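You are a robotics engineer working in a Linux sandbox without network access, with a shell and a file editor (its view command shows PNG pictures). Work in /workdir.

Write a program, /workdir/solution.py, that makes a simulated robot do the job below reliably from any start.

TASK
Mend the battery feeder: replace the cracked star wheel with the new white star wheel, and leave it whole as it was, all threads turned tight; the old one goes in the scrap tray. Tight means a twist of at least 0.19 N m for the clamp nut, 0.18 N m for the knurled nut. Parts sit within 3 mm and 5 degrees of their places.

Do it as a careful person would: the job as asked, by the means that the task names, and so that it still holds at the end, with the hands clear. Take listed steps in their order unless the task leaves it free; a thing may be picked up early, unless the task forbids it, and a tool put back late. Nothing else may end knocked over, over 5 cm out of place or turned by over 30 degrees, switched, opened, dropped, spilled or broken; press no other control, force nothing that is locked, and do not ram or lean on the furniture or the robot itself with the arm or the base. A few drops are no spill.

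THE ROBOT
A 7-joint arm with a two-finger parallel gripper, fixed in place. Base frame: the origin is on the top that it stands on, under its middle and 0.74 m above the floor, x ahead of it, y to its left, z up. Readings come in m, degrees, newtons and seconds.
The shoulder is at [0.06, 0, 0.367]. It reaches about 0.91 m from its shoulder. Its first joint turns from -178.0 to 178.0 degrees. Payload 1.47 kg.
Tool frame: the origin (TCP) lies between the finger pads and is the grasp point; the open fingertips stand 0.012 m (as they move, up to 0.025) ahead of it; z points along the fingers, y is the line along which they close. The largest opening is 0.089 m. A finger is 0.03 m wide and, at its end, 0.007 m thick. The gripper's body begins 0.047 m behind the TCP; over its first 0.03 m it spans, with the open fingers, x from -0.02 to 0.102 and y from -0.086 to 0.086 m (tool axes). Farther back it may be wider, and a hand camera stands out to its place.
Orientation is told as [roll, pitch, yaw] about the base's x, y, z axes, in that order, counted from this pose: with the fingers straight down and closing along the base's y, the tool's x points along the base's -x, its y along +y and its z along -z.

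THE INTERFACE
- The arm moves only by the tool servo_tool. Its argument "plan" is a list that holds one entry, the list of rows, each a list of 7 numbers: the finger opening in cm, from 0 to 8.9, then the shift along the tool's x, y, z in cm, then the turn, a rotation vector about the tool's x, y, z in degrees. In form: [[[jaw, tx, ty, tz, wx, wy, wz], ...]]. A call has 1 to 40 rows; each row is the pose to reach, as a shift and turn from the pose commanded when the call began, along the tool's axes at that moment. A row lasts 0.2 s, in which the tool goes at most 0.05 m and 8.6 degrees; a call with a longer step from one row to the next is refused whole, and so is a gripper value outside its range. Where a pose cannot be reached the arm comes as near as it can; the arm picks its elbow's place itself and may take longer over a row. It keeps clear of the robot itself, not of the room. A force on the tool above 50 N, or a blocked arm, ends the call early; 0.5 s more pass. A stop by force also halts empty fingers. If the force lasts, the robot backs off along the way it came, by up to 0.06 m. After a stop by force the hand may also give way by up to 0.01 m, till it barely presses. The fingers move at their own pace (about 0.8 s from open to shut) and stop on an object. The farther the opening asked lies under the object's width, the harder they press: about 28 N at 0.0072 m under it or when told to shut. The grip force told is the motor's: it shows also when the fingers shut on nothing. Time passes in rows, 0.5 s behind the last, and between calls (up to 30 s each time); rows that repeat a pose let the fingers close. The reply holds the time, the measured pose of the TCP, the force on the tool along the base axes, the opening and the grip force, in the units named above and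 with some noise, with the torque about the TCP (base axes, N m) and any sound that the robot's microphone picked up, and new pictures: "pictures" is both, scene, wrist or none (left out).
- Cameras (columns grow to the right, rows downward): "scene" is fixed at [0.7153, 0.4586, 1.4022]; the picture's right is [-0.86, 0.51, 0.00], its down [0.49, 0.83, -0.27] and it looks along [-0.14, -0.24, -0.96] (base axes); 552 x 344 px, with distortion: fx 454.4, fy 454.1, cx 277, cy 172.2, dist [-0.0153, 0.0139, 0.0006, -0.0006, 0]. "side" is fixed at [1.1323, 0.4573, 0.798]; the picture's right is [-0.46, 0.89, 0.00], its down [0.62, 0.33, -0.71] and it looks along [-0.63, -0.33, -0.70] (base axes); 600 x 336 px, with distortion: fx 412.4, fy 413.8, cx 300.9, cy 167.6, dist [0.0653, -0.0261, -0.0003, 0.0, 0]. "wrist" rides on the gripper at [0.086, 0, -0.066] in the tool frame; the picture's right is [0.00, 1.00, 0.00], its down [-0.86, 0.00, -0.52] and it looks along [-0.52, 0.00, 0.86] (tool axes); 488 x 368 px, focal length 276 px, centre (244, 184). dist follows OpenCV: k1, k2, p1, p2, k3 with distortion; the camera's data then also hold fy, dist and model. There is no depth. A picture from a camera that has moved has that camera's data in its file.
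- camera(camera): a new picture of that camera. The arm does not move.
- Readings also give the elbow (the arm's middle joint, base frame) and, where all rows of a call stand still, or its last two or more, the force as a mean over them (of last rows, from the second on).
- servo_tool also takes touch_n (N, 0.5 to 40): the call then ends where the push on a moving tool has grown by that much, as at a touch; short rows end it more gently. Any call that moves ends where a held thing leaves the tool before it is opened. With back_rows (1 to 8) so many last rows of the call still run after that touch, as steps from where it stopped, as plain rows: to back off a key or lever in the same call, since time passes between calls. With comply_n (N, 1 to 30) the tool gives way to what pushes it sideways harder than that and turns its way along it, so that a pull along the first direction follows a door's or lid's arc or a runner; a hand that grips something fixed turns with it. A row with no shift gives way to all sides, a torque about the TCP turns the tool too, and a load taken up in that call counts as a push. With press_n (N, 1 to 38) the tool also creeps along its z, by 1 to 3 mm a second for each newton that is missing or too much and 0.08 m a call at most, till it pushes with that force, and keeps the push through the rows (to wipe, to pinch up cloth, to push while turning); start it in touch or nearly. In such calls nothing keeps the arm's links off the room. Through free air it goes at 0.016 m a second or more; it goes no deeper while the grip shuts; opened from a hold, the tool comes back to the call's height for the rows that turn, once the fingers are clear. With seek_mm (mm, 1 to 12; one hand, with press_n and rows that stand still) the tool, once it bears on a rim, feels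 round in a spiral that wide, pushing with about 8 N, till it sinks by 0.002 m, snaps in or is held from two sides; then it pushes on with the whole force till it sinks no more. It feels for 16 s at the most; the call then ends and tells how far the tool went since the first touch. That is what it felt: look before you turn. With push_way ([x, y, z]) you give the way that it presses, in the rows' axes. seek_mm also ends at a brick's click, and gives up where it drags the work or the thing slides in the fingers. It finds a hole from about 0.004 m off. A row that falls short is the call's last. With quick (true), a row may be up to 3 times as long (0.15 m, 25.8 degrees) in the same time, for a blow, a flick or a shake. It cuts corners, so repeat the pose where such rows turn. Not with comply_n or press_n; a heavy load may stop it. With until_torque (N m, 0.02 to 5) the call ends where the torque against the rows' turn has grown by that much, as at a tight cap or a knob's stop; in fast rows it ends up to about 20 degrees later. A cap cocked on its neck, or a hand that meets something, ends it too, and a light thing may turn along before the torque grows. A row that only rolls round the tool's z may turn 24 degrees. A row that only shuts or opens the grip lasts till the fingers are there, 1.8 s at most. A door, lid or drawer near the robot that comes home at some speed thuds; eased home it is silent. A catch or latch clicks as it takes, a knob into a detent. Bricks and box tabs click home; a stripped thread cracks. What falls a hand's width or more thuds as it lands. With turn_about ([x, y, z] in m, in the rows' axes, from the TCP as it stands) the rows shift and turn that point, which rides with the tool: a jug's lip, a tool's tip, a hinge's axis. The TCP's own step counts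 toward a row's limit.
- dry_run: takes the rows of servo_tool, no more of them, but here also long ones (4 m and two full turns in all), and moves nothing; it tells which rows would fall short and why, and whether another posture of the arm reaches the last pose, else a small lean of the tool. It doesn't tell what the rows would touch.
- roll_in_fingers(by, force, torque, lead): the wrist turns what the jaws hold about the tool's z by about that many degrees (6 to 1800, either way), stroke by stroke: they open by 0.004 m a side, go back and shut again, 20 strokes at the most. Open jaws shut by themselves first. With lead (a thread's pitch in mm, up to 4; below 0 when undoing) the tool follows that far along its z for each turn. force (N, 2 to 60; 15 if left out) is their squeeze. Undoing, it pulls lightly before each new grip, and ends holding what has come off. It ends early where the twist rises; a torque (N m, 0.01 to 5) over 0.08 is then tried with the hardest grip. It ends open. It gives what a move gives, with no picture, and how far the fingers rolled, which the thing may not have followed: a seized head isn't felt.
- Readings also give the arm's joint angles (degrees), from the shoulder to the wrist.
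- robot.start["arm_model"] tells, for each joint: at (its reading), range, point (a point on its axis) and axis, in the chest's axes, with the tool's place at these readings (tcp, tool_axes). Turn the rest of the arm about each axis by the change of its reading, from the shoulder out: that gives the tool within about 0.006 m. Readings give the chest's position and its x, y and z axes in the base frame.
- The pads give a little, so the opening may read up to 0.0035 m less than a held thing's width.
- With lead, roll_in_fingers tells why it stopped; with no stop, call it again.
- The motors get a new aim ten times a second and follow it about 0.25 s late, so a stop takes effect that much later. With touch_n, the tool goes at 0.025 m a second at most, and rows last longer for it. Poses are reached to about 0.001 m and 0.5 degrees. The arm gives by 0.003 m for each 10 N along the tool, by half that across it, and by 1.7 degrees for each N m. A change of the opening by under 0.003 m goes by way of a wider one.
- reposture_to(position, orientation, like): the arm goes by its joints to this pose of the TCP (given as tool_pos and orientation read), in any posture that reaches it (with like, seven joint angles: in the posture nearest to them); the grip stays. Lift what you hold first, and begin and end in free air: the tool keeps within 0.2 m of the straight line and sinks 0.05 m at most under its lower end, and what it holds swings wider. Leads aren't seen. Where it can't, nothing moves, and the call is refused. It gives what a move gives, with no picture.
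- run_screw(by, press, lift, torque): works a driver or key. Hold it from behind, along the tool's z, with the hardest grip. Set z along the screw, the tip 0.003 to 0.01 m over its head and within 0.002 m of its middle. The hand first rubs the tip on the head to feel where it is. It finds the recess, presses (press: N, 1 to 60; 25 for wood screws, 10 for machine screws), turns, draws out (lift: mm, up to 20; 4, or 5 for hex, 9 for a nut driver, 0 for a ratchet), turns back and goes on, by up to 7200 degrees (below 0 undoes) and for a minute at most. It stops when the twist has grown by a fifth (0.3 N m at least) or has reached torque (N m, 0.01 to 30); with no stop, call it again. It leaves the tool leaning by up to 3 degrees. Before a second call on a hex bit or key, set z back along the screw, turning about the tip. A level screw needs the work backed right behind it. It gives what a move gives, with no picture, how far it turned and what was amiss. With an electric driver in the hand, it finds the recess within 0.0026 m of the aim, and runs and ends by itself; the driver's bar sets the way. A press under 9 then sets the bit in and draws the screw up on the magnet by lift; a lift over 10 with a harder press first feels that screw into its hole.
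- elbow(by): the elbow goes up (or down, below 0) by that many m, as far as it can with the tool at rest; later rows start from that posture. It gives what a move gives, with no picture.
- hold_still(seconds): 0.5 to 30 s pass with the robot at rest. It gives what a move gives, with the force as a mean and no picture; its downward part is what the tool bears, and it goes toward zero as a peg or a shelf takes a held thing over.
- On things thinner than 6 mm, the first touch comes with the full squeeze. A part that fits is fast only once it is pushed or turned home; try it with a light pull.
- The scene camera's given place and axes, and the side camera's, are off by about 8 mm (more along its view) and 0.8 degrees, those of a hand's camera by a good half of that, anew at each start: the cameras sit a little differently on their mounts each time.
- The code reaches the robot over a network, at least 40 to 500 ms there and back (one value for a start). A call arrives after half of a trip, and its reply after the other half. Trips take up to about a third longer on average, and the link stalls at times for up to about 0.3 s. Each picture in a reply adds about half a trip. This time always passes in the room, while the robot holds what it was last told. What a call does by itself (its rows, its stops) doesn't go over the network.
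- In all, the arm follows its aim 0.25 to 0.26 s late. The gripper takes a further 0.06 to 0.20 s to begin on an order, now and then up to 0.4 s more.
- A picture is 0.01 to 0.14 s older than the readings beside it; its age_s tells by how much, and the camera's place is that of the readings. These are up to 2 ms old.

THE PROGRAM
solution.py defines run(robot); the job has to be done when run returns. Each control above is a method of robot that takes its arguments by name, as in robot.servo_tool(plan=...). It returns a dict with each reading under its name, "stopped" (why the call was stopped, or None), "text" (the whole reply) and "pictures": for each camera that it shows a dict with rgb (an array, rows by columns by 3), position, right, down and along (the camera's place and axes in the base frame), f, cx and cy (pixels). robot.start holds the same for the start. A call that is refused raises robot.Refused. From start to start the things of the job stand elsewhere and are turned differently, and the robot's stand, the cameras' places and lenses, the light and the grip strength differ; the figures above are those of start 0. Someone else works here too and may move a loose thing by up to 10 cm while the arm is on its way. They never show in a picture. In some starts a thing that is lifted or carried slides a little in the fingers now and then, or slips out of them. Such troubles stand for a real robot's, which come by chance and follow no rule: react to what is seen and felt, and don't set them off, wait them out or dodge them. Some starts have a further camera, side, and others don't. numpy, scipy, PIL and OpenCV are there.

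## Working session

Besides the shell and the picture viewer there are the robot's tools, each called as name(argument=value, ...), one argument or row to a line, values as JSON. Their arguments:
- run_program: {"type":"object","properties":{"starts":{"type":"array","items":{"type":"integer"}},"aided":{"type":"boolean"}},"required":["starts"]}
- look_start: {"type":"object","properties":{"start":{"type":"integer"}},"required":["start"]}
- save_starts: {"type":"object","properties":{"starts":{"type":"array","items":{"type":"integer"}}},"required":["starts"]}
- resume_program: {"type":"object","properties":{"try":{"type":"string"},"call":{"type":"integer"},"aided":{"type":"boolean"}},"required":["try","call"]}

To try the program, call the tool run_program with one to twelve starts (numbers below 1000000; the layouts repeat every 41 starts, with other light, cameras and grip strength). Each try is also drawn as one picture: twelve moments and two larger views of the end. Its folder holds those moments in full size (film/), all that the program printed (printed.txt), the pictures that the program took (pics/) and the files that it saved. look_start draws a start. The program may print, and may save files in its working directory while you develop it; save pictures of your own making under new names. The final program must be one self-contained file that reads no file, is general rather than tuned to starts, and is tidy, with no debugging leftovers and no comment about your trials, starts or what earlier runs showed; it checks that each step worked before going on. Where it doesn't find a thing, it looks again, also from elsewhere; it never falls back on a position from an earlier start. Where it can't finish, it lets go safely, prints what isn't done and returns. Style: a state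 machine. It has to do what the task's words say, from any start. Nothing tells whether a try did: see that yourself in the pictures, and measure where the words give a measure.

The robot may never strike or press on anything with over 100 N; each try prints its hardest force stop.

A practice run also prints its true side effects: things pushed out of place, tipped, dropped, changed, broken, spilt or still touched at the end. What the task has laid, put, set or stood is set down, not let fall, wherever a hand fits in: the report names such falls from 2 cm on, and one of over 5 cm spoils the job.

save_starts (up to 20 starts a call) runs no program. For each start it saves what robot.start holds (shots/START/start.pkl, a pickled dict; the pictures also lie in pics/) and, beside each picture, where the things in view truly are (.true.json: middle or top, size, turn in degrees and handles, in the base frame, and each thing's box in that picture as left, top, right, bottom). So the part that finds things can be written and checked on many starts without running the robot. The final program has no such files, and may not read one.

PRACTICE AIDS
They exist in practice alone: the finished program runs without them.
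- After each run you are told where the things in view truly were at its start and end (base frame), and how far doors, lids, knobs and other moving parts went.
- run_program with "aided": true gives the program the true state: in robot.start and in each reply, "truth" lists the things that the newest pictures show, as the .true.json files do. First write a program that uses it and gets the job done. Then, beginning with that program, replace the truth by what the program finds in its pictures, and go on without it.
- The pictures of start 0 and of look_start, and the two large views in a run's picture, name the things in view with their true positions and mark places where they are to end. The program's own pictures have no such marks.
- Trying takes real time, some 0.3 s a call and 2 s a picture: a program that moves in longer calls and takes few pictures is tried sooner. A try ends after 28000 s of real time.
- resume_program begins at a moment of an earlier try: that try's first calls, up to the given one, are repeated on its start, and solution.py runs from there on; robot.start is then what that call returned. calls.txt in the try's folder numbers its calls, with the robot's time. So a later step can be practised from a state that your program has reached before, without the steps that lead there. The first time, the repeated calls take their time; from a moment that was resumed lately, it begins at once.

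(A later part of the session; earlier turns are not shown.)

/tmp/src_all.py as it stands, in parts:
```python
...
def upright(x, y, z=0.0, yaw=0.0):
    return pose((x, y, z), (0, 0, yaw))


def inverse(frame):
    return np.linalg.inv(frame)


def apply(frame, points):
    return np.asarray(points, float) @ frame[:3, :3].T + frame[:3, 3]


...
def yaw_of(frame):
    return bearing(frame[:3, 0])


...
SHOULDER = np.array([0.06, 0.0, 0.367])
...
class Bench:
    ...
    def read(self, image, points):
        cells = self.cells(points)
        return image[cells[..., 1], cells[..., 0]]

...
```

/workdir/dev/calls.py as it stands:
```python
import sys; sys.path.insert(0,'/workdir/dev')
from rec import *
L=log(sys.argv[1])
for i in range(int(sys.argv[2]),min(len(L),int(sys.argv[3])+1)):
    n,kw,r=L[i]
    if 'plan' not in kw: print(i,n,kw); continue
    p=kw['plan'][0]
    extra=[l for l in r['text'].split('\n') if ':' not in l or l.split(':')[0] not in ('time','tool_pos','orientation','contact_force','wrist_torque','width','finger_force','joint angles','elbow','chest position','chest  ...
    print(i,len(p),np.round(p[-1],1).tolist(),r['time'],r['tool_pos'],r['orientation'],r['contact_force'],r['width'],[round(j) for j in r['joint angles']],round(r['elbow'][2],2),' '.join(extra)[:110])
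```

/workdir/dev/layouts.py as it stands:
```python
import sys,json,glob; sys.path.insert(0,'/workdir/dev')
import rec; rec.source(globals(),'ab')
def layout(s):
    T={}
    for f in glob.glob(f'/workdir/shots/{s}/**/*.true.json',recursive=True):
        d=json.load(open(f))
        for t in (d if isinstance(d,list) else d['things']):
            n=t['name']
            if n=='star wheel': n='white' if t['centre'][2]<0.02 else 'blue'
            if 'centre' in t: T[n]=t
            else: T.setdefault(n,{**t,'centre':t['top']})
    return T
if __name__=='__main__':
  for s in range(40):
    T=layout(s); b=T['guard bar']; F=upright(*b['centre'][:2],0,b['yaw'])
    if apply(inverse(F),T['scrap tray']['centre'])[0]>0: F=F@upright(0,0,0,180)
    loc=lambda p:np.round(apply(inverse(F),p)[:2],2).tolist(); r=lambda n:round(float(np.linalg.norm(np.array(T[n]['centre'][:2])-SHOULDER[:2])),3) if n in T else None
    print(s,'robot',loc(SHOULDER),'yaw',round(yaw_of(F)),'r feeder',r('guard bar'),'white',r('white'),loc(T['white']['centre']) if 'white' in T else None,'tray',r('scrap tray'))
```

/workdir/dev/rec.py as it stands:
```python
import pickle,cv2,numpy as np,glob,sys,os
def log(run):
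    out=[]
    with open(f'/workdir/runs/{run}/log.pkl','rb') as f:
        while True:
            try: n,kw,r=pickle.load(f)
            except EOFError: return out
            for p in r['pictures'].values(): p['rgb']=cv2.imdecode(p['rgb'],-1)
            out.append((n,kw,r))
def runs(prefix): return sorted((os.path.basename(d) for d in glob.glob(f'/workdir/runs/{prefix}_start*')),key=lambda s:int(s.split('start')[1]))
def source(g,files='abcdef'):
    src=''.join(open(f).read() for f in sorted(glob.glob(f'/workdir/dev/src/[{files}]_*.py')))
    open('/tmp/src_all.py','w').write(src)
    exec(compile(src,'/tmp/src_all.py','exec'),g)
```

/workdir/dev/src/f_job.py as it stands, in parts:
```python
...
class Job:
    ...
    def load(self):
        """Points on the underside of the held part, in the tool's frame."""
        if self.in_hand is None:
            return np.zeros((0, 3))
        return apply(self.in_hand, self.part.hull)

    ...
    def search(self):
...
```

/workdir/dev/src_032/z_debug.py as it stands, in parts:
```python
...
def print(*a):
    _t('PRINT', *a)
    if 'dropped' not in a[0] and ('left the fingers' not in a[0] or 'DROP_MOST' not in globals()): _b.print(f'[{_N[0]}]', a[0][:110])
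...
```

```bash
cd /workdir; cat > dev/picposes.py <<'E'
import sys,json,glob,numpy as np; sys.path.insert(0,'/workdir/dev')
import rec; rec.source(globals())
from layouts import layout
run=sys.argv[1]; s=int(run.split('start')[1])%41
T=layout(s); b=T['guard bar']; F=upright(*b['centre'][:2],0,b['yaw'])
if apply(inverse(F),T['scrap tray']['centre'])[0]>0: F=F@upright(0,0,0,180)
print('feeder',F[:2,3],yaw_of(F),{k:np.round(apply(inverse(F),v['centre'])*1000).tolist() for k,v in T.items() if k in('white','scrap tray','leaflet')}, 'shoulder',np.round(apply(inverse(F),SHOULDER)*1000))
for f in sorted(glob.glob(f'/workdir/runs/{run}/pics/*_wrist.json')):
    n=int(f.split('/')[-1][:3])
    if not int(sys.argv[2])<=n<=int(sys.argv[3]): continue
    j=json.load(open(f)); 
    r,d,a,p=[np.array(j[k]) for k in('right','down','along','position')]
    y=r; z=-0.52*d+0.86*a; x=np.cross(y,z); tcp=p-0.086*x+0.066*z
    print(n,np.round(apply(inverse(F),tcp)*1000),{k:v for k,v in j.items() if k in('time','t')})
E
python3 dev/picposes.py 036_start1005 70 160; python3 dev/picposes.py 036_start1015 70 160;  python3 dev/picposes.py 036_start993 20 100; cat runs/036_start1005/pics/131_wrist.json; sed -n 100,122p runs/036_start1005/calls.txt; echo;  sed -n 100,122p runs/036_start1015/calls.txt; echo; sed -n 40,70p runs/036_start993/calls.txt
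```

```text
feeder [0.55 0.13] 180.0 {'white': [276.0, 108.0, 11.0], 'scrap tray': [-290.0, 80.0, 4.0], 'leaflet': [-59.0, 286.0, 133.0]} shoulder [490. 130. 367.]
71 [173.  66.  73.] {}
78 [175.  67.  87.] {}
82 [-101.   -0.  204.] {}
121 [-140.  119.   75.] {}
127 [-141.  120.   89.] {}
131 [  2.  -0. 201.] {}
143 [-26.   7. 294.] {}
145 [-20. -20. 294.] {}
148 [ -7.  27. 294.] {}
150 [-14.  56. 241.] {}
153 [-55.  14. 240.] {}
155 [ 42.  40. 240.] {}
157 [ 36. -33. 240.] {}
159 [-22. -26. 240.] {}
feeder [0.261 0.516] -135.0 {'white': [240.0, -13.0, 11.0], 'scrap tray': [-291.0, 80.0, 4.0]} shoulder [507. 223. 367.]
70 [218. 101.  73.] {}
76 [217. 102.  90.] {}
80 [-103.   -1.  204.] {}
120 [-142.  118.   73.] {}
126 [-143.  120.   88.] {}
129 [ -0.  -1. 201.] {}
143 [-33. -96. 240.] {}
145 [ -24. -128.  240.] {}
147 [ 26. -89. 240.] {}
150 [  14. -117.  179.] {}
152 [ -15. -119.  180.] {}
154 [ -26. -145.  179.] {}
157 [-53. -79. 240.] {}
159 [ -24. -128.  240.] {}
feeder [0.191 0.587] -135.0 {'white': [239.0, 44.0, 11.0], 'scrap tray': [-290.0, 79.0, 4.0], 'leaflet': [67.0, 342.0, 133.0]} shoulder [508. 322. 367.]
21 [  1.   0. 199.] {}
26 [101.   1. 203.] {}
73 [ 240. -165.  240.] {}
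76 [ 188. -189.  240.] {}
78 [ 245. -107.  240.] {}
81 [  37. -170.  109.] {}
83 [  35. -169.  109.] {}
86 [  37. -170.  109.] {}
88 [  23. -157.  109.] {}
91 [  26. -160.  109.] {}
93 [  21. -155.  109.] {}
96 [ 188. -128.  109.] {}
98 [ 188. -134.  109.] {}
100 [ 193. -127.  109.] {}
{"position": [0.6243, 0.13, 0.2785], "right": [0.0008, -1.0, -0.0033], "down": [-0.9191, -0.002, 0.3941], "along": [-0.3941, 0.0027, -0.9191], "f": 275.9, "cx": 244.0, "cy": 184.0, "age_s": 0.049}100 272.7 s reposture_to
101 274.6 s servo_tool
102 276.5 s servo_tool
103 278.8 s servo_tool
104 280.2 s servo_tool
105 281.7 s servo_tool
106 283.2 s servo_tool
107 285.5 s servo_tool
108 288.7 s servo_tool
109 290.7 s servo_tool
110 293.0 s servo_tool
111 295.0 s reposture_to
112 296.9 s servo_tool
113 299.6 s reposture_to
114 301.0 s servo_tool
115 304.9 s reposture_to
116 306.4 s servo_tool
117 318.5 s reposture_to
118 320.0 s servo_tool
119 322.9 s reposture_to
120 324.4 s servo_tool
121 328.3 s reposture_to
122 329.7 s servo_tool

100 220.9 s servo_tool
101 223.6 s reposture_to
102 225.0 s servo_tool
103 226.2 s servo_tool
104 228.0 s servo_tool
105 228.9 s servo_tool
106 229.9 s servo_tool
107 231.6 s servo_tool
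108 233.3 s servo_tool
109 234.3 s servo_tool
110 235.5 s reposture_to
111 236.8 s servo_tool
112 238.8 s servo_tool
113 240.6 s reposture_to
114 241.9 s servo_tool
115 243.9 s reposture_to
116 244.9 s servo_tool
117 248.1 s reposture_to
118 249.1 s servo_tool
119 250.1 s reposture_to
120 251.1 s servo_tool
121 253.1 s reposture_to
122 254.1 s servo_tool

40 100.5 s servo_tool
41 104.5 s servo_tool
42 108.5 s servo_tool
43 110.2 s servo_tool
44 111.2 s servo_tool
45 115.2 s servo_tool
46 119.2 s servo_tool
47 120.9 s servo_tool
48 122.5 s servo_tool
49 124.1 s elbow
50 125.3 s servo_tool
51 128.2 s reposture_to
52 129.8 s servo_tool
53 132.1 s servo_tool
54 133.4 s reposture_to
55 135.3 s servo_tool
56 137.7 s reposture_to
57 138.9 s servo_tool
58 142.5 s reposture_to
59 143.7 s servo_tool
60 146.7 s reposture_to
61 148.8 s servo_tool
62 151.2 s reposture_to
63 152.4 s servo_tool
64 154.8 s reposture_to
65 156.0 s servo_tool
66 159.8 s reposture_to
67 161.0 s servo_tool
68 163.5 s reposture_to
69 164.7 s servo_tool
70 168.2 s reposture_to
```

```bash
cd /workdir; cat dev/mont.py; ls runs/036_start1005/film; head -30 runs/036_start1005/calls.txt | tr '\n' ';'; echo; sed -n 84,102p runs/036_start1005/calls.txt; python3 - <<'E'
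import cv2,numpy as np
ims=[cv2.imread(f'/workdir/runs/036_start1005/pics/{n}_wrist.png') for n in (131,143,145)]+[cv2.imread(f'/workdir/runs/036_start1015/pics/{n}_wrist.png') for n in (129,143,147)]
cv2.imwrite('/workdir/v/a.png',np.vstack([np.hstack(ims[:3]),np.hstack(ims[3:])]))
E
```

```text
import sys,cv2,numpy as np
def mont(files,out,cols=2,scale=2.0):
    ims=[cv2.imread(f) if isinstance(f,str) else f for f in files]
    ims=[cv2.resize(i,None,fx=scale,fy=scale,interpolation=cv2.INTER_CUBIC) for i in ims]
    h=max(i.shape[0] for i in ims);w=max(i.shape[1] for i in ims)
    rows=(len(ims)+cols-1)//cols
    M=np.zeros((rows*h,cols*w,3),np.uint8)
    for k,i in enumerate(ims): M[k//cols*h:k//cols*h+i.shape[0],k%cols*w:k%cols*w+i.shape[1]]=i
    cv2.imwrite(out,M)
if __name__=='__main__':
    mont(sys.argv[4:],sys.argv[1],int(sys.argv[2]),float(sys.argv[3]))
00_0s.png
01_25s.png
02_71s.png
03_104s.png
04_135s.png
05_196s.png
06_245s.png
07_340s.png
08_422s.png
09_525s.png
10_718s.png
11_790s.png
1 1.8 s elbow;2 3.8 s reposture_to;3 5.2 s servo_tool;4 8.5 s reposture_to;5 9.9 s servo_tool;6 13.2 s reposture_to;7 14.7 s servo_tool;8 17.9 s reposture_to;9 19.4 s servo_tool;10 21.6 s servo_tool;11 23.7 s servo_tool;12 25.2 s servo_tool;13 27.3 s servo_tool;14 28.7 s servo_tool;15 30.8 s servo_tool;16 32.2 s servo_tool;17 34.4 s servo_tool;18 35.8 s servo_tool;19 40.6 s elbow;20 47.2 s reposture_to;21 49.3 s servo_tool;22 51.2 s servo_tool;23 53.4 s servo_tool;24 54.9 s servo_tool;25 56.3 s servo_tool;26 57.8 s servo_tool;27 62.0 s servo_tool;28 66.3 s servo_tool;29 70.6 s servo_tool;30 74.8 s servo_tool;
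84 235.0 s servo_tool
85 239.1 s servo_tool
86 243.3 s servo_tool
87 245.1 s servo_tool
88 246.9 s servo_tool
89 248.7 s elbow
90 250.2 s servo_tool
91 253.3 s reposture_to
92 255.6 s servo_tool
93 257.1 s servo_tool
94 258.8 s servo_tool
95 262.9 s servo_tool
96 264.6 s servo_tool
97 266.4 s servo_tool
98 267.9 s servo_tool
99 269.8 s servo_tool
100 272.7 s reposture_to
101 274.6 s servo_tool
102 276.5 s servo_tool
```

View /workdir/v/a.png

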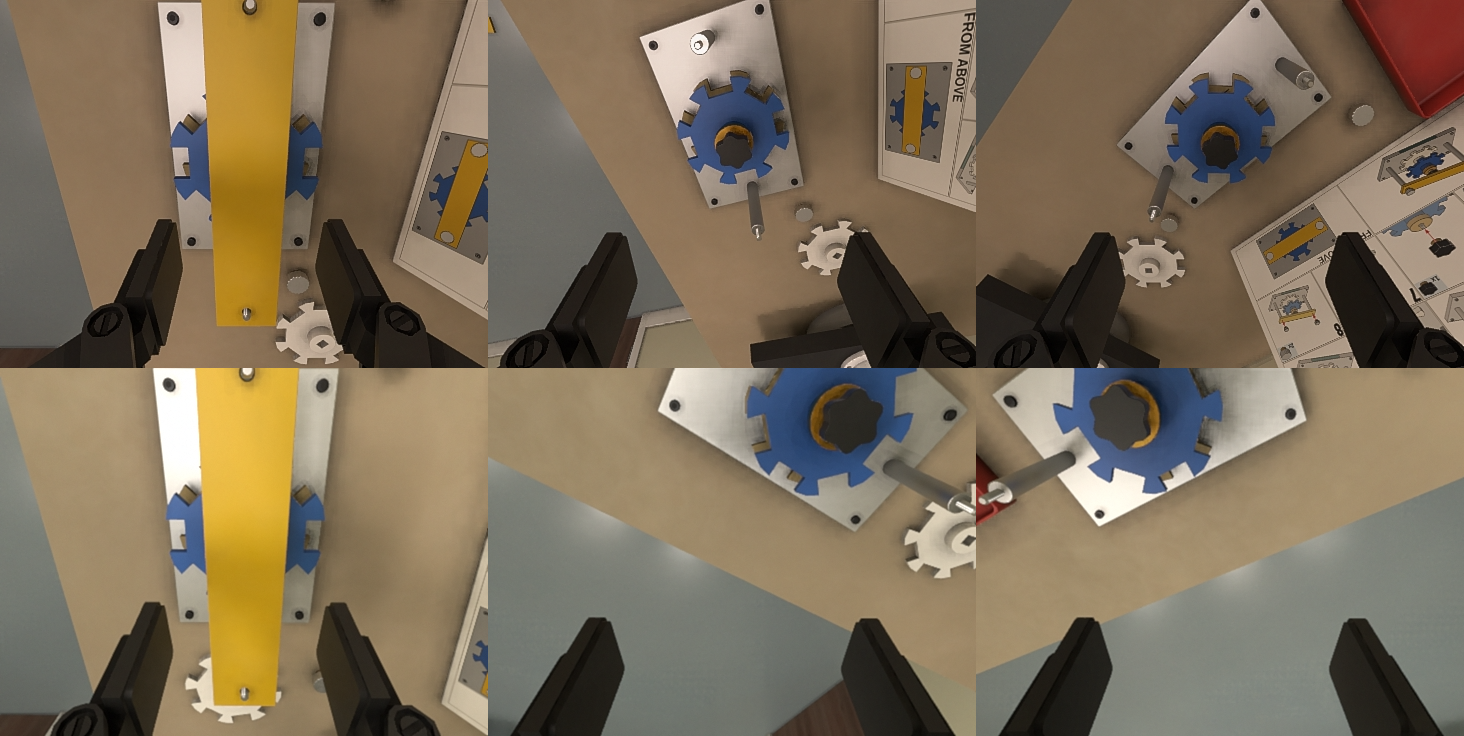

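```bash
cd /workdir; grep -n -A12 "PICK_UP guard bar table" runs/037_start1005/trace.txt | cut -c1-170; python3 dev/calls.py 037_start1005 88 108 | cut -c1-200; grep -A8 "PICK_UP guard bar table" runs/037_start1015/trace.txt | cut -c1-170; python3 dev/calls.py 037_start1015 90 112 | cut -c1-200; sed -n 88,112p runs/036_start1015/calls.txt | tr '\n' ';'
```

```text
27:[99 273s] PICK_UP guard bar table
28-[102 279s]   seated guard bar [0.2, -0.0, -0.3] y-0.1 l0.0 sup 0.89
29-[108 292s] PUT_DOWN guard bar table
30-[112 302s]   held guard bar [0.5, 0.3, -0.1] y0.1 l0.2 in hand [-2.6, 0.3, 25.6] y179.9 l171.8 sup 0.86
31-[114 308s]   feel_down foot 0.3 aim -6.0 F [0.2, -0.3, -1.2]
32-[117 312s]   spot guard bar [547.4, 270.2, 0.0] y0.2 l0.0 sup 0.94
33-[117 312s] UNSCREW clamp nut table
34-[120 324s]   seated clamp nut [0.3, -0.3, 0.0] y-0.0 l0.0 sup 0.91
35-[120 324s]   feeder_in [0.0, -0.1, 0.0] y0.0 l0.0 sup 0.92
36-[136 374s]   resists_pull True
37-[140 386s]   resists_pull True
38-[143 397s]   resists_pull False
39-[144 399s] PUT_DOWN clamp nut table
88 4 [0.0, 0.0, 0.0, -0.4, 0.0, 0.0, 0.0] 249.3 [0.6506, 0.1287, 0.1622] [-0.1, -0.2, 10.0] [-0.2, 0.2, 0.5] 0.0268 [-30, 54, 58, 91, -50, 64, -150] 0.52 
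89 3 [0.0, -0.0, -0.0, -1.2, 0.0, -0.0, -0.0] 251.0 [0.6503, 0.1293, 0.1736] [-0.1, -0.2, 10.0] [-1.0, 0.6, -0.3] 0.0268 [-30, 53, 58, 90, -49, 65, -150] 0.52 
90 elbow {'by': 0.2}
91 2 [0.0, 0.0, -0.0, -0.8, 0.0, 0.0, 0.0] 254.5 [0.6499, 0.1296, 0.1829] [-0.1, 0.1, 10.1] [0.5, 1.1, -0.1] 0.0268 [4, 35, 10, 93, -7, 53, -173] 0.57 
92 reposture_to {'position': [0.7268214384385187, 0.19002430173981374, 0.18191399989624807], 'orientation': [-0.19999999999998755, 0.09999999999999377, -92.58590473903753], 'like': [15.856516350318314
93 6 [0.0, 0.0, 0.1, 10.7, -0.1, 0.2, 0.1] 260.2 [0.7247, 0.1925, 0.0747] [-0.3, 0.0, -92.4] [0.5, 1.0, 0.0] 0.0268 [15, 65, 1, 58, -1, 57, -71] 0.44 
94 2 [0.0, 0.0, 0.0, 0.0, 0.0, 0.0, 0.0] 261.7 [0.7247, 0.1925, 0.0748] [-0.3, -0.1, -92.4] [0.2, -0.2, 0.4] 0.0268 [15, 65, 1, 58, -1, 57, -71] 0.44 
95 2 [0.0, -0.2, 0.2, 0.6, -0.3, 0.5, -0.0] 263.7 [0.7274, 0.1895, 0.0691] [0.3, 0.8, -92.5] [0.0, 0.1, -0.1] 0.0268 [15, 65, 2, 59, -1, 56, -72] 0.44 
96 16 [0.0, -0.1, -0.0, 4.4, 0.0, -0.0, -0.0] 267.7 [0.7297, 0.1885, 0.0311] [0.3, 0.7, -92.5] [-0.1, -0.4, 0.9] 0.0268 [15, 71, 2, 55, -1, 54, -72] 0.41 stopped in row 14: the force on the tool chang
97 1 [4.2, 0.0, 0.0, 0.0, 0.0, 0.0, 0.0] 269.4 [0.7297, 0.1887, 0.0311] [0.3, 0.7, -92.5] [1.0, 0.3, -0.3] 0.0416 [15, 71, 2, 55, -1, 54, -72] 0.41 
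98 4 [4.2, 0.1, 0.0, -6.0, -0.0, 0.0, 0.0] 271.2 [0.7296, 0.1881, 0.0918] [0.3, 0.7, -92.5] [0.2, -0.2, 1.2] 0.0416 [14, 63, 2, 59, -2, 58, -71] 0.45 
99 2 [4.2, 0.0, 0.0, 0.0, 0.0, 0.0, 0.0] 272.6 [0.7295, 0.1882, 0.0915] [0.3, 0.7, -92.5] [0.0, -0.2, -0.4] 0.0416 [14, 63, 2, 58, -2, 58, -71] 0.46 
100 3 [4.2, 0.1, 0.0, -7.3, -0.0, 0.0, 0.0] 274.6 [0.7266, 0.1893, 0.1651] [0.3, 0.8, -92.4] [0.4, 0.2, -0.2] 0.0416 [14, 56, 3, 60, -2, 64, -71] 0.49 
101 reposture_to {'position': [0.5483825730329194, 0.12992673524414025, 0.2009367818271447], 'orientation': [0.0, 7.999999999999986, -179.95101122000696], 'like': [15.478512042856948, 12.2175630874165
102 2 [6.2, 0.0, 0.0, 0.0, 0.0, 0.0, 0.0] 279.4 [0.5481, 0.13, 0.2003] [0.0, 8.1, 179.9] [0.3, 0.9, -0.2] 0.0615 [16, 12, 0, 127, -4, 33, 19] 0.64 
103 3 [6.2, -0.5, 0.0, 3.3, 0.0, -0.1, -0.1] 281.4 [0.549, 0.1293, 0.1684] [0.0, 8.1, 179.9] [-0.1, 0.1, 0.1] 0.0615 [16, 16, -1, 128, -4, 28, 19] 0.63 
104 6 [6.2, -0.4, -0.1, 2.3, 0.0, -0.1, -0.1] 283.6 [0.548, 0.1301, 0.1434] [0.0, 8.1, 179.9] [-0.6, -0.2, -0.4] 0.0615 [16, 20, -1, 128, -5, 25, 20] 0.63 
105 2 [6.2, -0.0, 0.0, 0.2, 0.0, -0.1, -0.1] 285.1 [0.5479, 0.1306, 0.1407] [0.2, 7.7, -179.6] [-0.1, 0.4, -0.3] 0.0615 [16, 20, -1, 128, -5, 25, 19] 0.62 
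106 2 [6.2, 0.0, 0.1, -0.0, 0.1, 0.3, 0.4] 286.6 [0.5482, 0.1297, 0.1407] [0.0, 8.1, 179.9] [0.6, 0.6, 0.1] 0.0615 [16, 20, -1, 128, -5, 24, 20] 0.63 
107 1 [0.0, 0.0, 0.0, 0.0, 0.0, 0.0, 0.0] 289.2 [0.5481, 0.13, 0.1406] [-0.3, 8.0, 180.0] [-0.3, 0.0, -0.6] 0.0481 [16, 20, 0, 128, -4, 24, 19] 0.63 
108 6 [0.0, 0.3, -0.0, -2.4, -0.0, -0.0, 0.0] 291.6 [0.5478, 0.1307, 0.1662] [-0.3, 8.0, 179.9] [0.1, 1.2, -0.7] 0.0481 [16, 16, 0, 128, -4, 28, 19] 0.64 
[99 222s] PICK_UP guard bar table
[102 227s]   seated guard bar [0.1, 0.3, -0.4] y-0.0 l0.0 sup 0.85
[109 237s] PUT_DOWN guard bar table
[113 243s]   held guard bar [1.5, -0.4, -0.4] y0.1 l0.1 in hand [-3.6, -0.4, 25.9] y179.9 l171.9 sup 0.86
[115 248s]   feel_down foot -0.3 aim -6.0 F [-0.5, 0.4, -1.0]
[118 252s]   spot guard bar [158.4, 613.2, 0.0] y45.1 l0.0 sup 0.93
[118 252s] UNSCREW clamp nut table
[121 258s]   seated clamp nut [-0.1, -0.0, -0.3] y-0.1 l0.0 sup 0.89
[121 258s]   feeder_in [-0.1, -0.0, 0.0] y0.0 l0.0 sup 0.86
90 elbow {'by': 0.2}
91 2 [0.0, 0.0, 0.0, -0.9, 0.0, 0.0, 0.0] 208.2 [0.333, 0.5883, 0.1844] [0.2, 0.2, 59.6] [-0.4, -0.2, -0.3] 0.0261 [52, 45, 19, 77, -15, 60, -166] 0.54 
92 reposture_to {'position': [0.44576907265193844, 0.532075203190863, 0.18492057748994403], 'orientation': [-0.09999999999999697, 0.0, -54.901061477198226], 'like': [54.04671952752606, 45.534054478030
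93 6 [0.0, 0.0, -0.1, 11.1, 0.1, 0.1, 0.2] 212.6 [0.4447, 0.532, 0.0729] [-0.1, -0.1, -55.1] [-0.2, -0.5, -0.2] 0.0267 [53, 56, 2, 75, -2, 49, -70] 0.49 
94 2 [0.0, 0.0, 0.0, 0.0, 0.0, 0.0, 0.0] 213.5 [0.4449, 0.532, 0.0732] [-0.1, -0.1, -55.1] [0.3, 0.1, 0.2] 0.0267 [53, 56, 2, 75, -2, 49, -70] 0.49 
95 2 [0.0, -0.0, 0.1, 0.6, -0.0, 0.2, -0.0] 214.6 [0.4457, 0.5322, 0.068] [-0.2, 0.2, -55.1] [-0.9, 0.5, -0.3] 0.0267 [53, 57, 2, 75, -2, 49, -70] 0.49 
96 16 [0.0, -0.0, 0.0, 4.5, -0.0, 0.0, 0.0] 218.2 [0.4457, 0.5319, 0.0294] [-0.2, 0.2, -55.1] [0.2, -0.6, 1.2] 0.0267 [52, 62, 2, 73, -2, 46, -70] 0.46 stopped in row 15: the force on the tool changed
97 1 [4.2, 0.0, 0.0, 0.0, 0.0, 0.0, 0.0] 219.3 [0.4456, 0.5319, 0.0293] [-0.2, 0.2, -55.1] [-0.1, -0.6, -0.6] 0.0426 [52, 62, 2, 73, -2, 46, -70] 0.46 
98 5 [4.2, 0.0, -0.0, -6.0, -0.0, 0.0, 0.0] 220.9 [0.4465, 0.5334, 0.0899] [-0.2, 0.3, -55.1] [0.1, -0.2, -0.4] 0.0426 [52, 55, 3, 75, -2, 51, -70] 0.49 
99 2 [4.2, 0.0, 0.0, 0.0, 0.0, 0.0, 0.0] 221.9 [0.4459, 0.5331, 0.0893] [-0.2, 0.2, -55.1] [-0.3, 0.5, -0.1] 0.0426 [52, 55, 3, 75, -2, 51, -70] 0.49 
100 3 [4.2, 0.0, -0.0, -7.6, -0.0, 0.0, 0.0] 223.1 [0.4458, 0.5317, 0.1675] [-0.2, 0.3, -55.1] [0.0, -0.3, 0.3] 0.0426 [52, 47, 4, 75, -3, 58, -70] 0.53 
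101 reposture_to {'position': [0.2601962760113169, 0.516122314277819, 0.20093678182714472], 'orientation': [0.0, 7.999999999999998, -134.97210197474706], 'like': [69.72620473014786, 20.18574620946327,
102 2 [6.2, 0.0, 0.0, 0.0, 0.0, 0.0, 0.0] 227.2 [0.2599, 0.5156, 0.2012] [0.0, 8.0, -135.0] [-0.5, -0.1, 0.2] 0.0626 [71, 20, -1, 115, -5, 38, 28] 0.62 
103 3 [6.2, -0.4, 0.0, 3.4, -0.0, -0.0, 0.0] 228.4 [0.2617, 0.5166, 0.1665] [0.0, 8.0, -135.0] [0.6, -0.9, 0.2] 0.0626 [70, 24, -1, 116, -5, 33, 29] 0.61 
104 6 [6.2, -0.5, -0.0, 2.1, -0.0, -0.0, 0.0] 230.2 [0.2595, 0.515, 0.1443] [0.0, 8.0, -135.0] [0.1, 0.4, 0.2] 0.0626 [71, 26, -1, 116, -6, 30, 29] 0.61 
105 2 [6.2, 0.1, -0.0, 0.3, -0.0, -0.0, 0.0] 231.2 [0.2606, 0.5165, 0.1416] [0.0, 8.0, -135.0] [0.0, -0.2, 0.2] 0.0626 [71, 27, -1, 116, -6, 30, 29] 0.6 
106 2 [6.2, -0.1, 0.0, 0.1, -0.0, -0.0, 0.0] 232.1 [0.2594, 0.5157, 0.1407] [0.0, 8.0, -135.0] [0.7, 0.4, 0.3] 0.0626 [71, 27, -1, 116, -6, 30, 30] 0.6 
107 2 [6.2, 0.1, 0.1, -0.0, -0.0, -0.0, 0.0] 233.1 [0.2602, 0.5157, 0.1407] [0.0, 8.0, -135.0] [0.4, 0.6, -0.2] 0.0626 [71, 27, -1, 116, -6, 30, 29] 0.6 
108 1 [0.0, 0.0, 0.0, 0.0, 0.0, 0.0, 0.0] 234.9 [0.2603, 0.5156, 0.1407] [0.0, 8.0, -135.0] [-0.3, -0.8, -1.1] 0.0478 [71, 27, -1, 116, -6, 30, 29] 0.6 
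109 6 [0.0, 0.3, -0.0, -2.4, -0.0, 0.0, 0.0] 236.7 [0.2601, 0.517, 0.1645] [0.0, 8.0, -134.9] [-0.5, 0.6, -1.4] 0.0478 [70, 24, -1, 116, -6, 33, 29] 0.61 
110 2 [0.0, 0.2, 0.0, -1.4, -0.0, 0.0, -0.0] 237.7 [0.2599, 0.516, 0.1777] [0.0, 8.0, -135.0] [0.6, -0.5, -2.0] 0.0478 [70, 23, -1, 116, -6, 34, 29] 0.62 
111 reposture_to {'position': [0.1582187109310404, 0.613546338007334, 0.17847442223685833], 'orientation': [0.0, 7.999999999999998, -134.96343816745514], 'like': [82.22194323752201, 34.2598577238915, 
112 6 [0.0, -1.5, -0.2, 10.7, 0.0, -0.0, -0.0] 242.1 [0.1582, 0.618, 0.0691] [0.0, 8.0, -135.0] [-0.1, 0.2, -0.4] 0.0478 [82, 47, 0, 94, -10, 32, 45] 0.53 
88 202.6 s servo_tool;89 203.9 s servo_tool;90 205.3 s elbow;91 206.2 s servo_tool;92 208.9 s reposture_to;93 210.6 s servo_tool;94 211.6 s servo_tool;95 212.6 s servo_tool;96 216.2 s servo_tool;97 217.3 s servo_tool;98 218.7 s servo_tool;99 219.7 s servo_tool;100 220.9 s servo_tool;101 223.6 s reposture_to;102 225.0 s servo_tool;103 226.2 s servo_tool;104 228.0 s servo_tool;105 228.9 s servo_tool;106 229.9 s servo_tool;107 231.6 s servo_tool;108 233.3 s servo_tool;109 234.3 s servo_tool;110 235.5 s reposture_to;111 236.8 s servo_tool;112 238.8 s servo_tool;
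```

```bash
cd /workdir; cat > dev/slips2.py <<'E'
import sys,re,glob; sys.path.insert(0,'/workdir/dev')
from rec import *
for f in sorted(glob.glob('/workdir/runs/0*/trace.txt')):
    run=f.split('/')[-2]
    if int(run[:3])<int(sys.argv[1]): continue
    t=open(f).read()
    if 'DROPPED' in t: continue
    for m in re.finditer(r'\[(\d+) \d+s\] PRINT Trouble: the (.*) has left the fingers',t):
        i=int(m.group(1)); L=log(run)
        j=i
        while not (L[j][2]['width']>0.02 and L[j][2]['finger_force']>5): j-=1
        k=j
        while L[k][2]['width']>0.02 and L[k][2]['finger_force']>5: k-=1
        found=re.search(r'locate '+m.group(2)+r' near \[[^\]]*\] (\[[^\]]*\] y\S+ l\S+)',t[m.end():])
        snd=[l for l in L[j+1][2]['text'].split('\n') if 'sound' in l]
        print(run,m.group(2)[:10],i,L[j+1][0][:5],f"dt {L[j][2]['time']-L[k+1][2]['time']:.1f}-{L[j+1][2]['time']-L[k+1][2]['time']:.1f}",np.round(np.array(L[j][2]['tool_pos'])*1000),np.round(np.array(L[j+1][2]['tool_pos'])*1000),'w',L[j][2]['width'],L[j+1][2]['width'],'found',found and found.group(1),snd)
E
python3 dev/slips2.py 15
```

```text
015_start35 guard bar 373 servo dt 1.6-3.7 [ 53. 578.  46.] [ 54. 578. 179.] w 0.048 0.0003 found None []
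017_start20 guard bar 376 servo dt 1.2-3.3 [447. 271.  46.] [447. 272. 180.] w 0.0481 0.0001 found None []
017_start20 right knur 461 repos dt 2.9-5.2 [330.   1. 185.] [344.  53. 185.] w 0.0275 0.0 found None []
018_start10 blue star  288 servo dt 0.0-1.7 [714. 236.  35.] [714. 236.  54.] w 0.0354 0.0247 found None []
018_start38 right knur 51 repos dt 5.6-10.8 [118. 516. 213.] [-33. 542. 209.] w 0.027 0.0 found None []
018_start7 clamp disc 317 servo dt 0.0-2.1 [663.  90.  25.] [662.  90.  44.] w 0.0409 0.0001 found None []
024_start70 white star 237 servo dt 0.0-2.3 [ 50. 355.  34.] [ 49. 355.  59.] w 0.0354 0.0 found [50.8, 355.3, 0.6] y17.0 l0.2 []
024_start70 blue star  301 servo dt 2.0-3.9 [331. 480.  59.] [331. 481. 152.] w 0.0356 0.0001 found [333.0, 482.1, 0.1] y22.7 l0.1 []
030_start2 clamp disc 162 repos dt 2.9-4.0 [550. 280. 142.] [547. 142. 141.] w 0.0413 0.0367 found None []
032_start100 blue star  286 servo dt 0.0-2.3 [368. 380.  35.] [369. 380.  60.] w 0.0358 0.0125 found [366.7, 381.0, 0.1] y26.0 l0.1 []
032_start82 guard bar 108 repos dt 2.8-4.0 [498. 129. 178.] [495. 272. 178.] w 0.048 0.0375 found [484.8, 321.1, -0.1] y-0.1 l0.5 []
032_start88 guard bar 111 servo dt 7.9-10.7 [ 78. 672.  65.] [ 78. 672.  36.] w 0.0481 0.0 found [83.9, 667.8, 0.3] y48.7 l0.1 []
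032_start95 clamp disc 300 servo dt 1.9-4.2 [369. 499.  52.] [370. 499. 141.] w 0.0412 0.0002 found [378.7, 499.4, -0.3] y0.0 l0.4 []
032_start98 guard bar 382 servo dt 2.2-4.5 [125. 648.  52.] [125. 650. 179.] w 0.0479 0.0 found [125.6, 642.2, 0.2] y47.6 l0.2 []
033_start118 cracked st 220 servo dt 0.0-2.5 [ 332. -448.   57.] [ 332. -448.   92.] w 0.036 0.0168 found [332.1, -445.3, 20.1] y0.1 l0.2 []
033_start95 spacer 201 repos dt 4.6-5.8 [190. 516. 180.] [ 18. 428. 176.] w 0.0373 0.0057 found [37.3, 449.6, -0.3] y0.0 l0.9 []
033_start95 white star 247 servo dt 1.8-4.0 [ 75. 318.  59.] [ 75. 317. 196.] w 0.0357 0.0 found [75.7, 316.6, 0.6] y39.3 l0.2 []
037_start1005 cracked st 222 servo dt 0.0-2.7 [551. 133.  58.] [551. 134.  84.] w 0.0354 0.0146 found [549.5, 129.7, 19.8] y0.3 l0.2 []
037_start993 spacer 266 servo dt 0.0-2.3 [ 18. 500.  27.] [ 18. 500.  53.] w 0.0368 0.0344 found [17.8, 499.9, -0.3] y-0.0 l1.0 []
```

```bash
cd /workdir; python3 - <<'E'
import sys,glob; sys.path.insert(0,'dev')
from rec import *
L=log('037_start1005')
print([(i,round(r['time'])) for i,(n,k,r) in enumerate(L) if 'wrist' in r['pictures']][:24])
print(sorted(int(f.split('/')[-1][:3]) for f in glob.glob('runs/037_start1005/pics/*wrist.png'))[:24])
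for i in range(99,120): print(i,L[i][0],round(L[i][2]['time']-L[i-1][2]['time'],1),L[i][2]['tool_pos'],L[i][2]['width'])
E
sed -n 98,118p runs/036_start1005/calls.txt; python3 dev/mont.py v/a.png 2 1.6 runs/036_start1005/pics/143_wrist.png runs/036_start1005/film/07_340s.png
```

```text
[(0, 0), (3, 5), (5, 10), (7, 15), (9, 19), (12, 25), (14, 29), (16, 32), (18, 36), (21, 50), (53, 144), (58, 155), (61, 164), (94, 262), (99, 273), (102, 279), (112, 302), (117, 312), (120, 324), (149, 412), (154, 423), (157, 429), (166, 446), (171, 456)]
[0, 3, 6, 9, 11, 15, 18, 21, 23, 28, 73, 79, 83, 123, 129, 133, 144, 150, 153, 187, 192, 195, 205, 211]
99 servo_tool 1.4 [0.7295, 0.1882, 0.0915] 0.0416
100 servo_tool 2.0 [0.7266, 0.1893, 0.1651] 0.0416
101 reposture_to 3.0 [0.5478, 0.1301, 0.2005] 0.0416
102 servo_tool 1.8 [0.5481, 0.13, 0.2003] 0.0615
103 servo_tool 2.0 [0.549, 0.1293, 0.1684] 0.0615
104 servo_tool 2.2 [0.548, 0.1301, 0.1434] 0.0615
105 servo_tool 1.5 [0.5479, 0.1306, 0.1407] 0.0615
106 servo_tool 1.5 [0.5482, 0.1297, 0.1407] 0.0615
107 servo_tool 2.6 [0.5481, 0.13, 0.1406] 0.0481
108 servo_tool 2.4 [0.5478, 0.1307, 0.1662] 0.0481
109 servo_tool 1.4 [0.5478, 0.1308, 0.1788] 0.0481
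110 reposture_to 4.9 [0.5476, 0.2718, 0.1806] 0.0481
111 servo_tool 2.2 [0.5483, 0.2706, 0.0696] 0.0481
112 servo_tool 1.4 [0.5483, 0.2707, 0.0698] 0.0481
113 servo_tool 1.8 [0.5468, 0.2717, 0.0639] 0.0481
114 servo_tool 4.2 [0.5495, 0.2702, 0.026] 0.0481
115 servo_tool 1.5 [0.5494, 0.2702, 0.026] 0.0623
116 servo_tool 1.8 [0.5511, 0.2696, 0.0853] 0.0623
117 servo_tool 1.4 [0.5511, 0.2697, 0.0851] 0.0623
118 servo_tool 2.5 [0.5471, 0.2699, 0.1503] 0.0623
119 reposture_to 7.1 [0.5499, 0.13, 0.1692] 0.0623
98 267.9 s servo_tool
99 269.8 s servo_tool
100 272.7 s reposture_to
101 274.6 s servo_tool
102 276.5 s servo_tool
103 278.8 s servo_tool
104 280.2 s servo_tool
105 281.7 s servo_tool
106 283.2 s servo_tool
107 285.5 s servo_tool
108 288.7 s servo_tool
109 290.7 s servo_tool
110 293.0 s servo_tool
111 295.0 s reposture_to
112 296.9 s servo_tool
113 299.6 s reposture_to
114 301.0 s servo_tool
115 304.9 s reposture_to
116 306.4 s servo_tool
117 318.5 s reposture_to
118 320.0 s servo_tool
```

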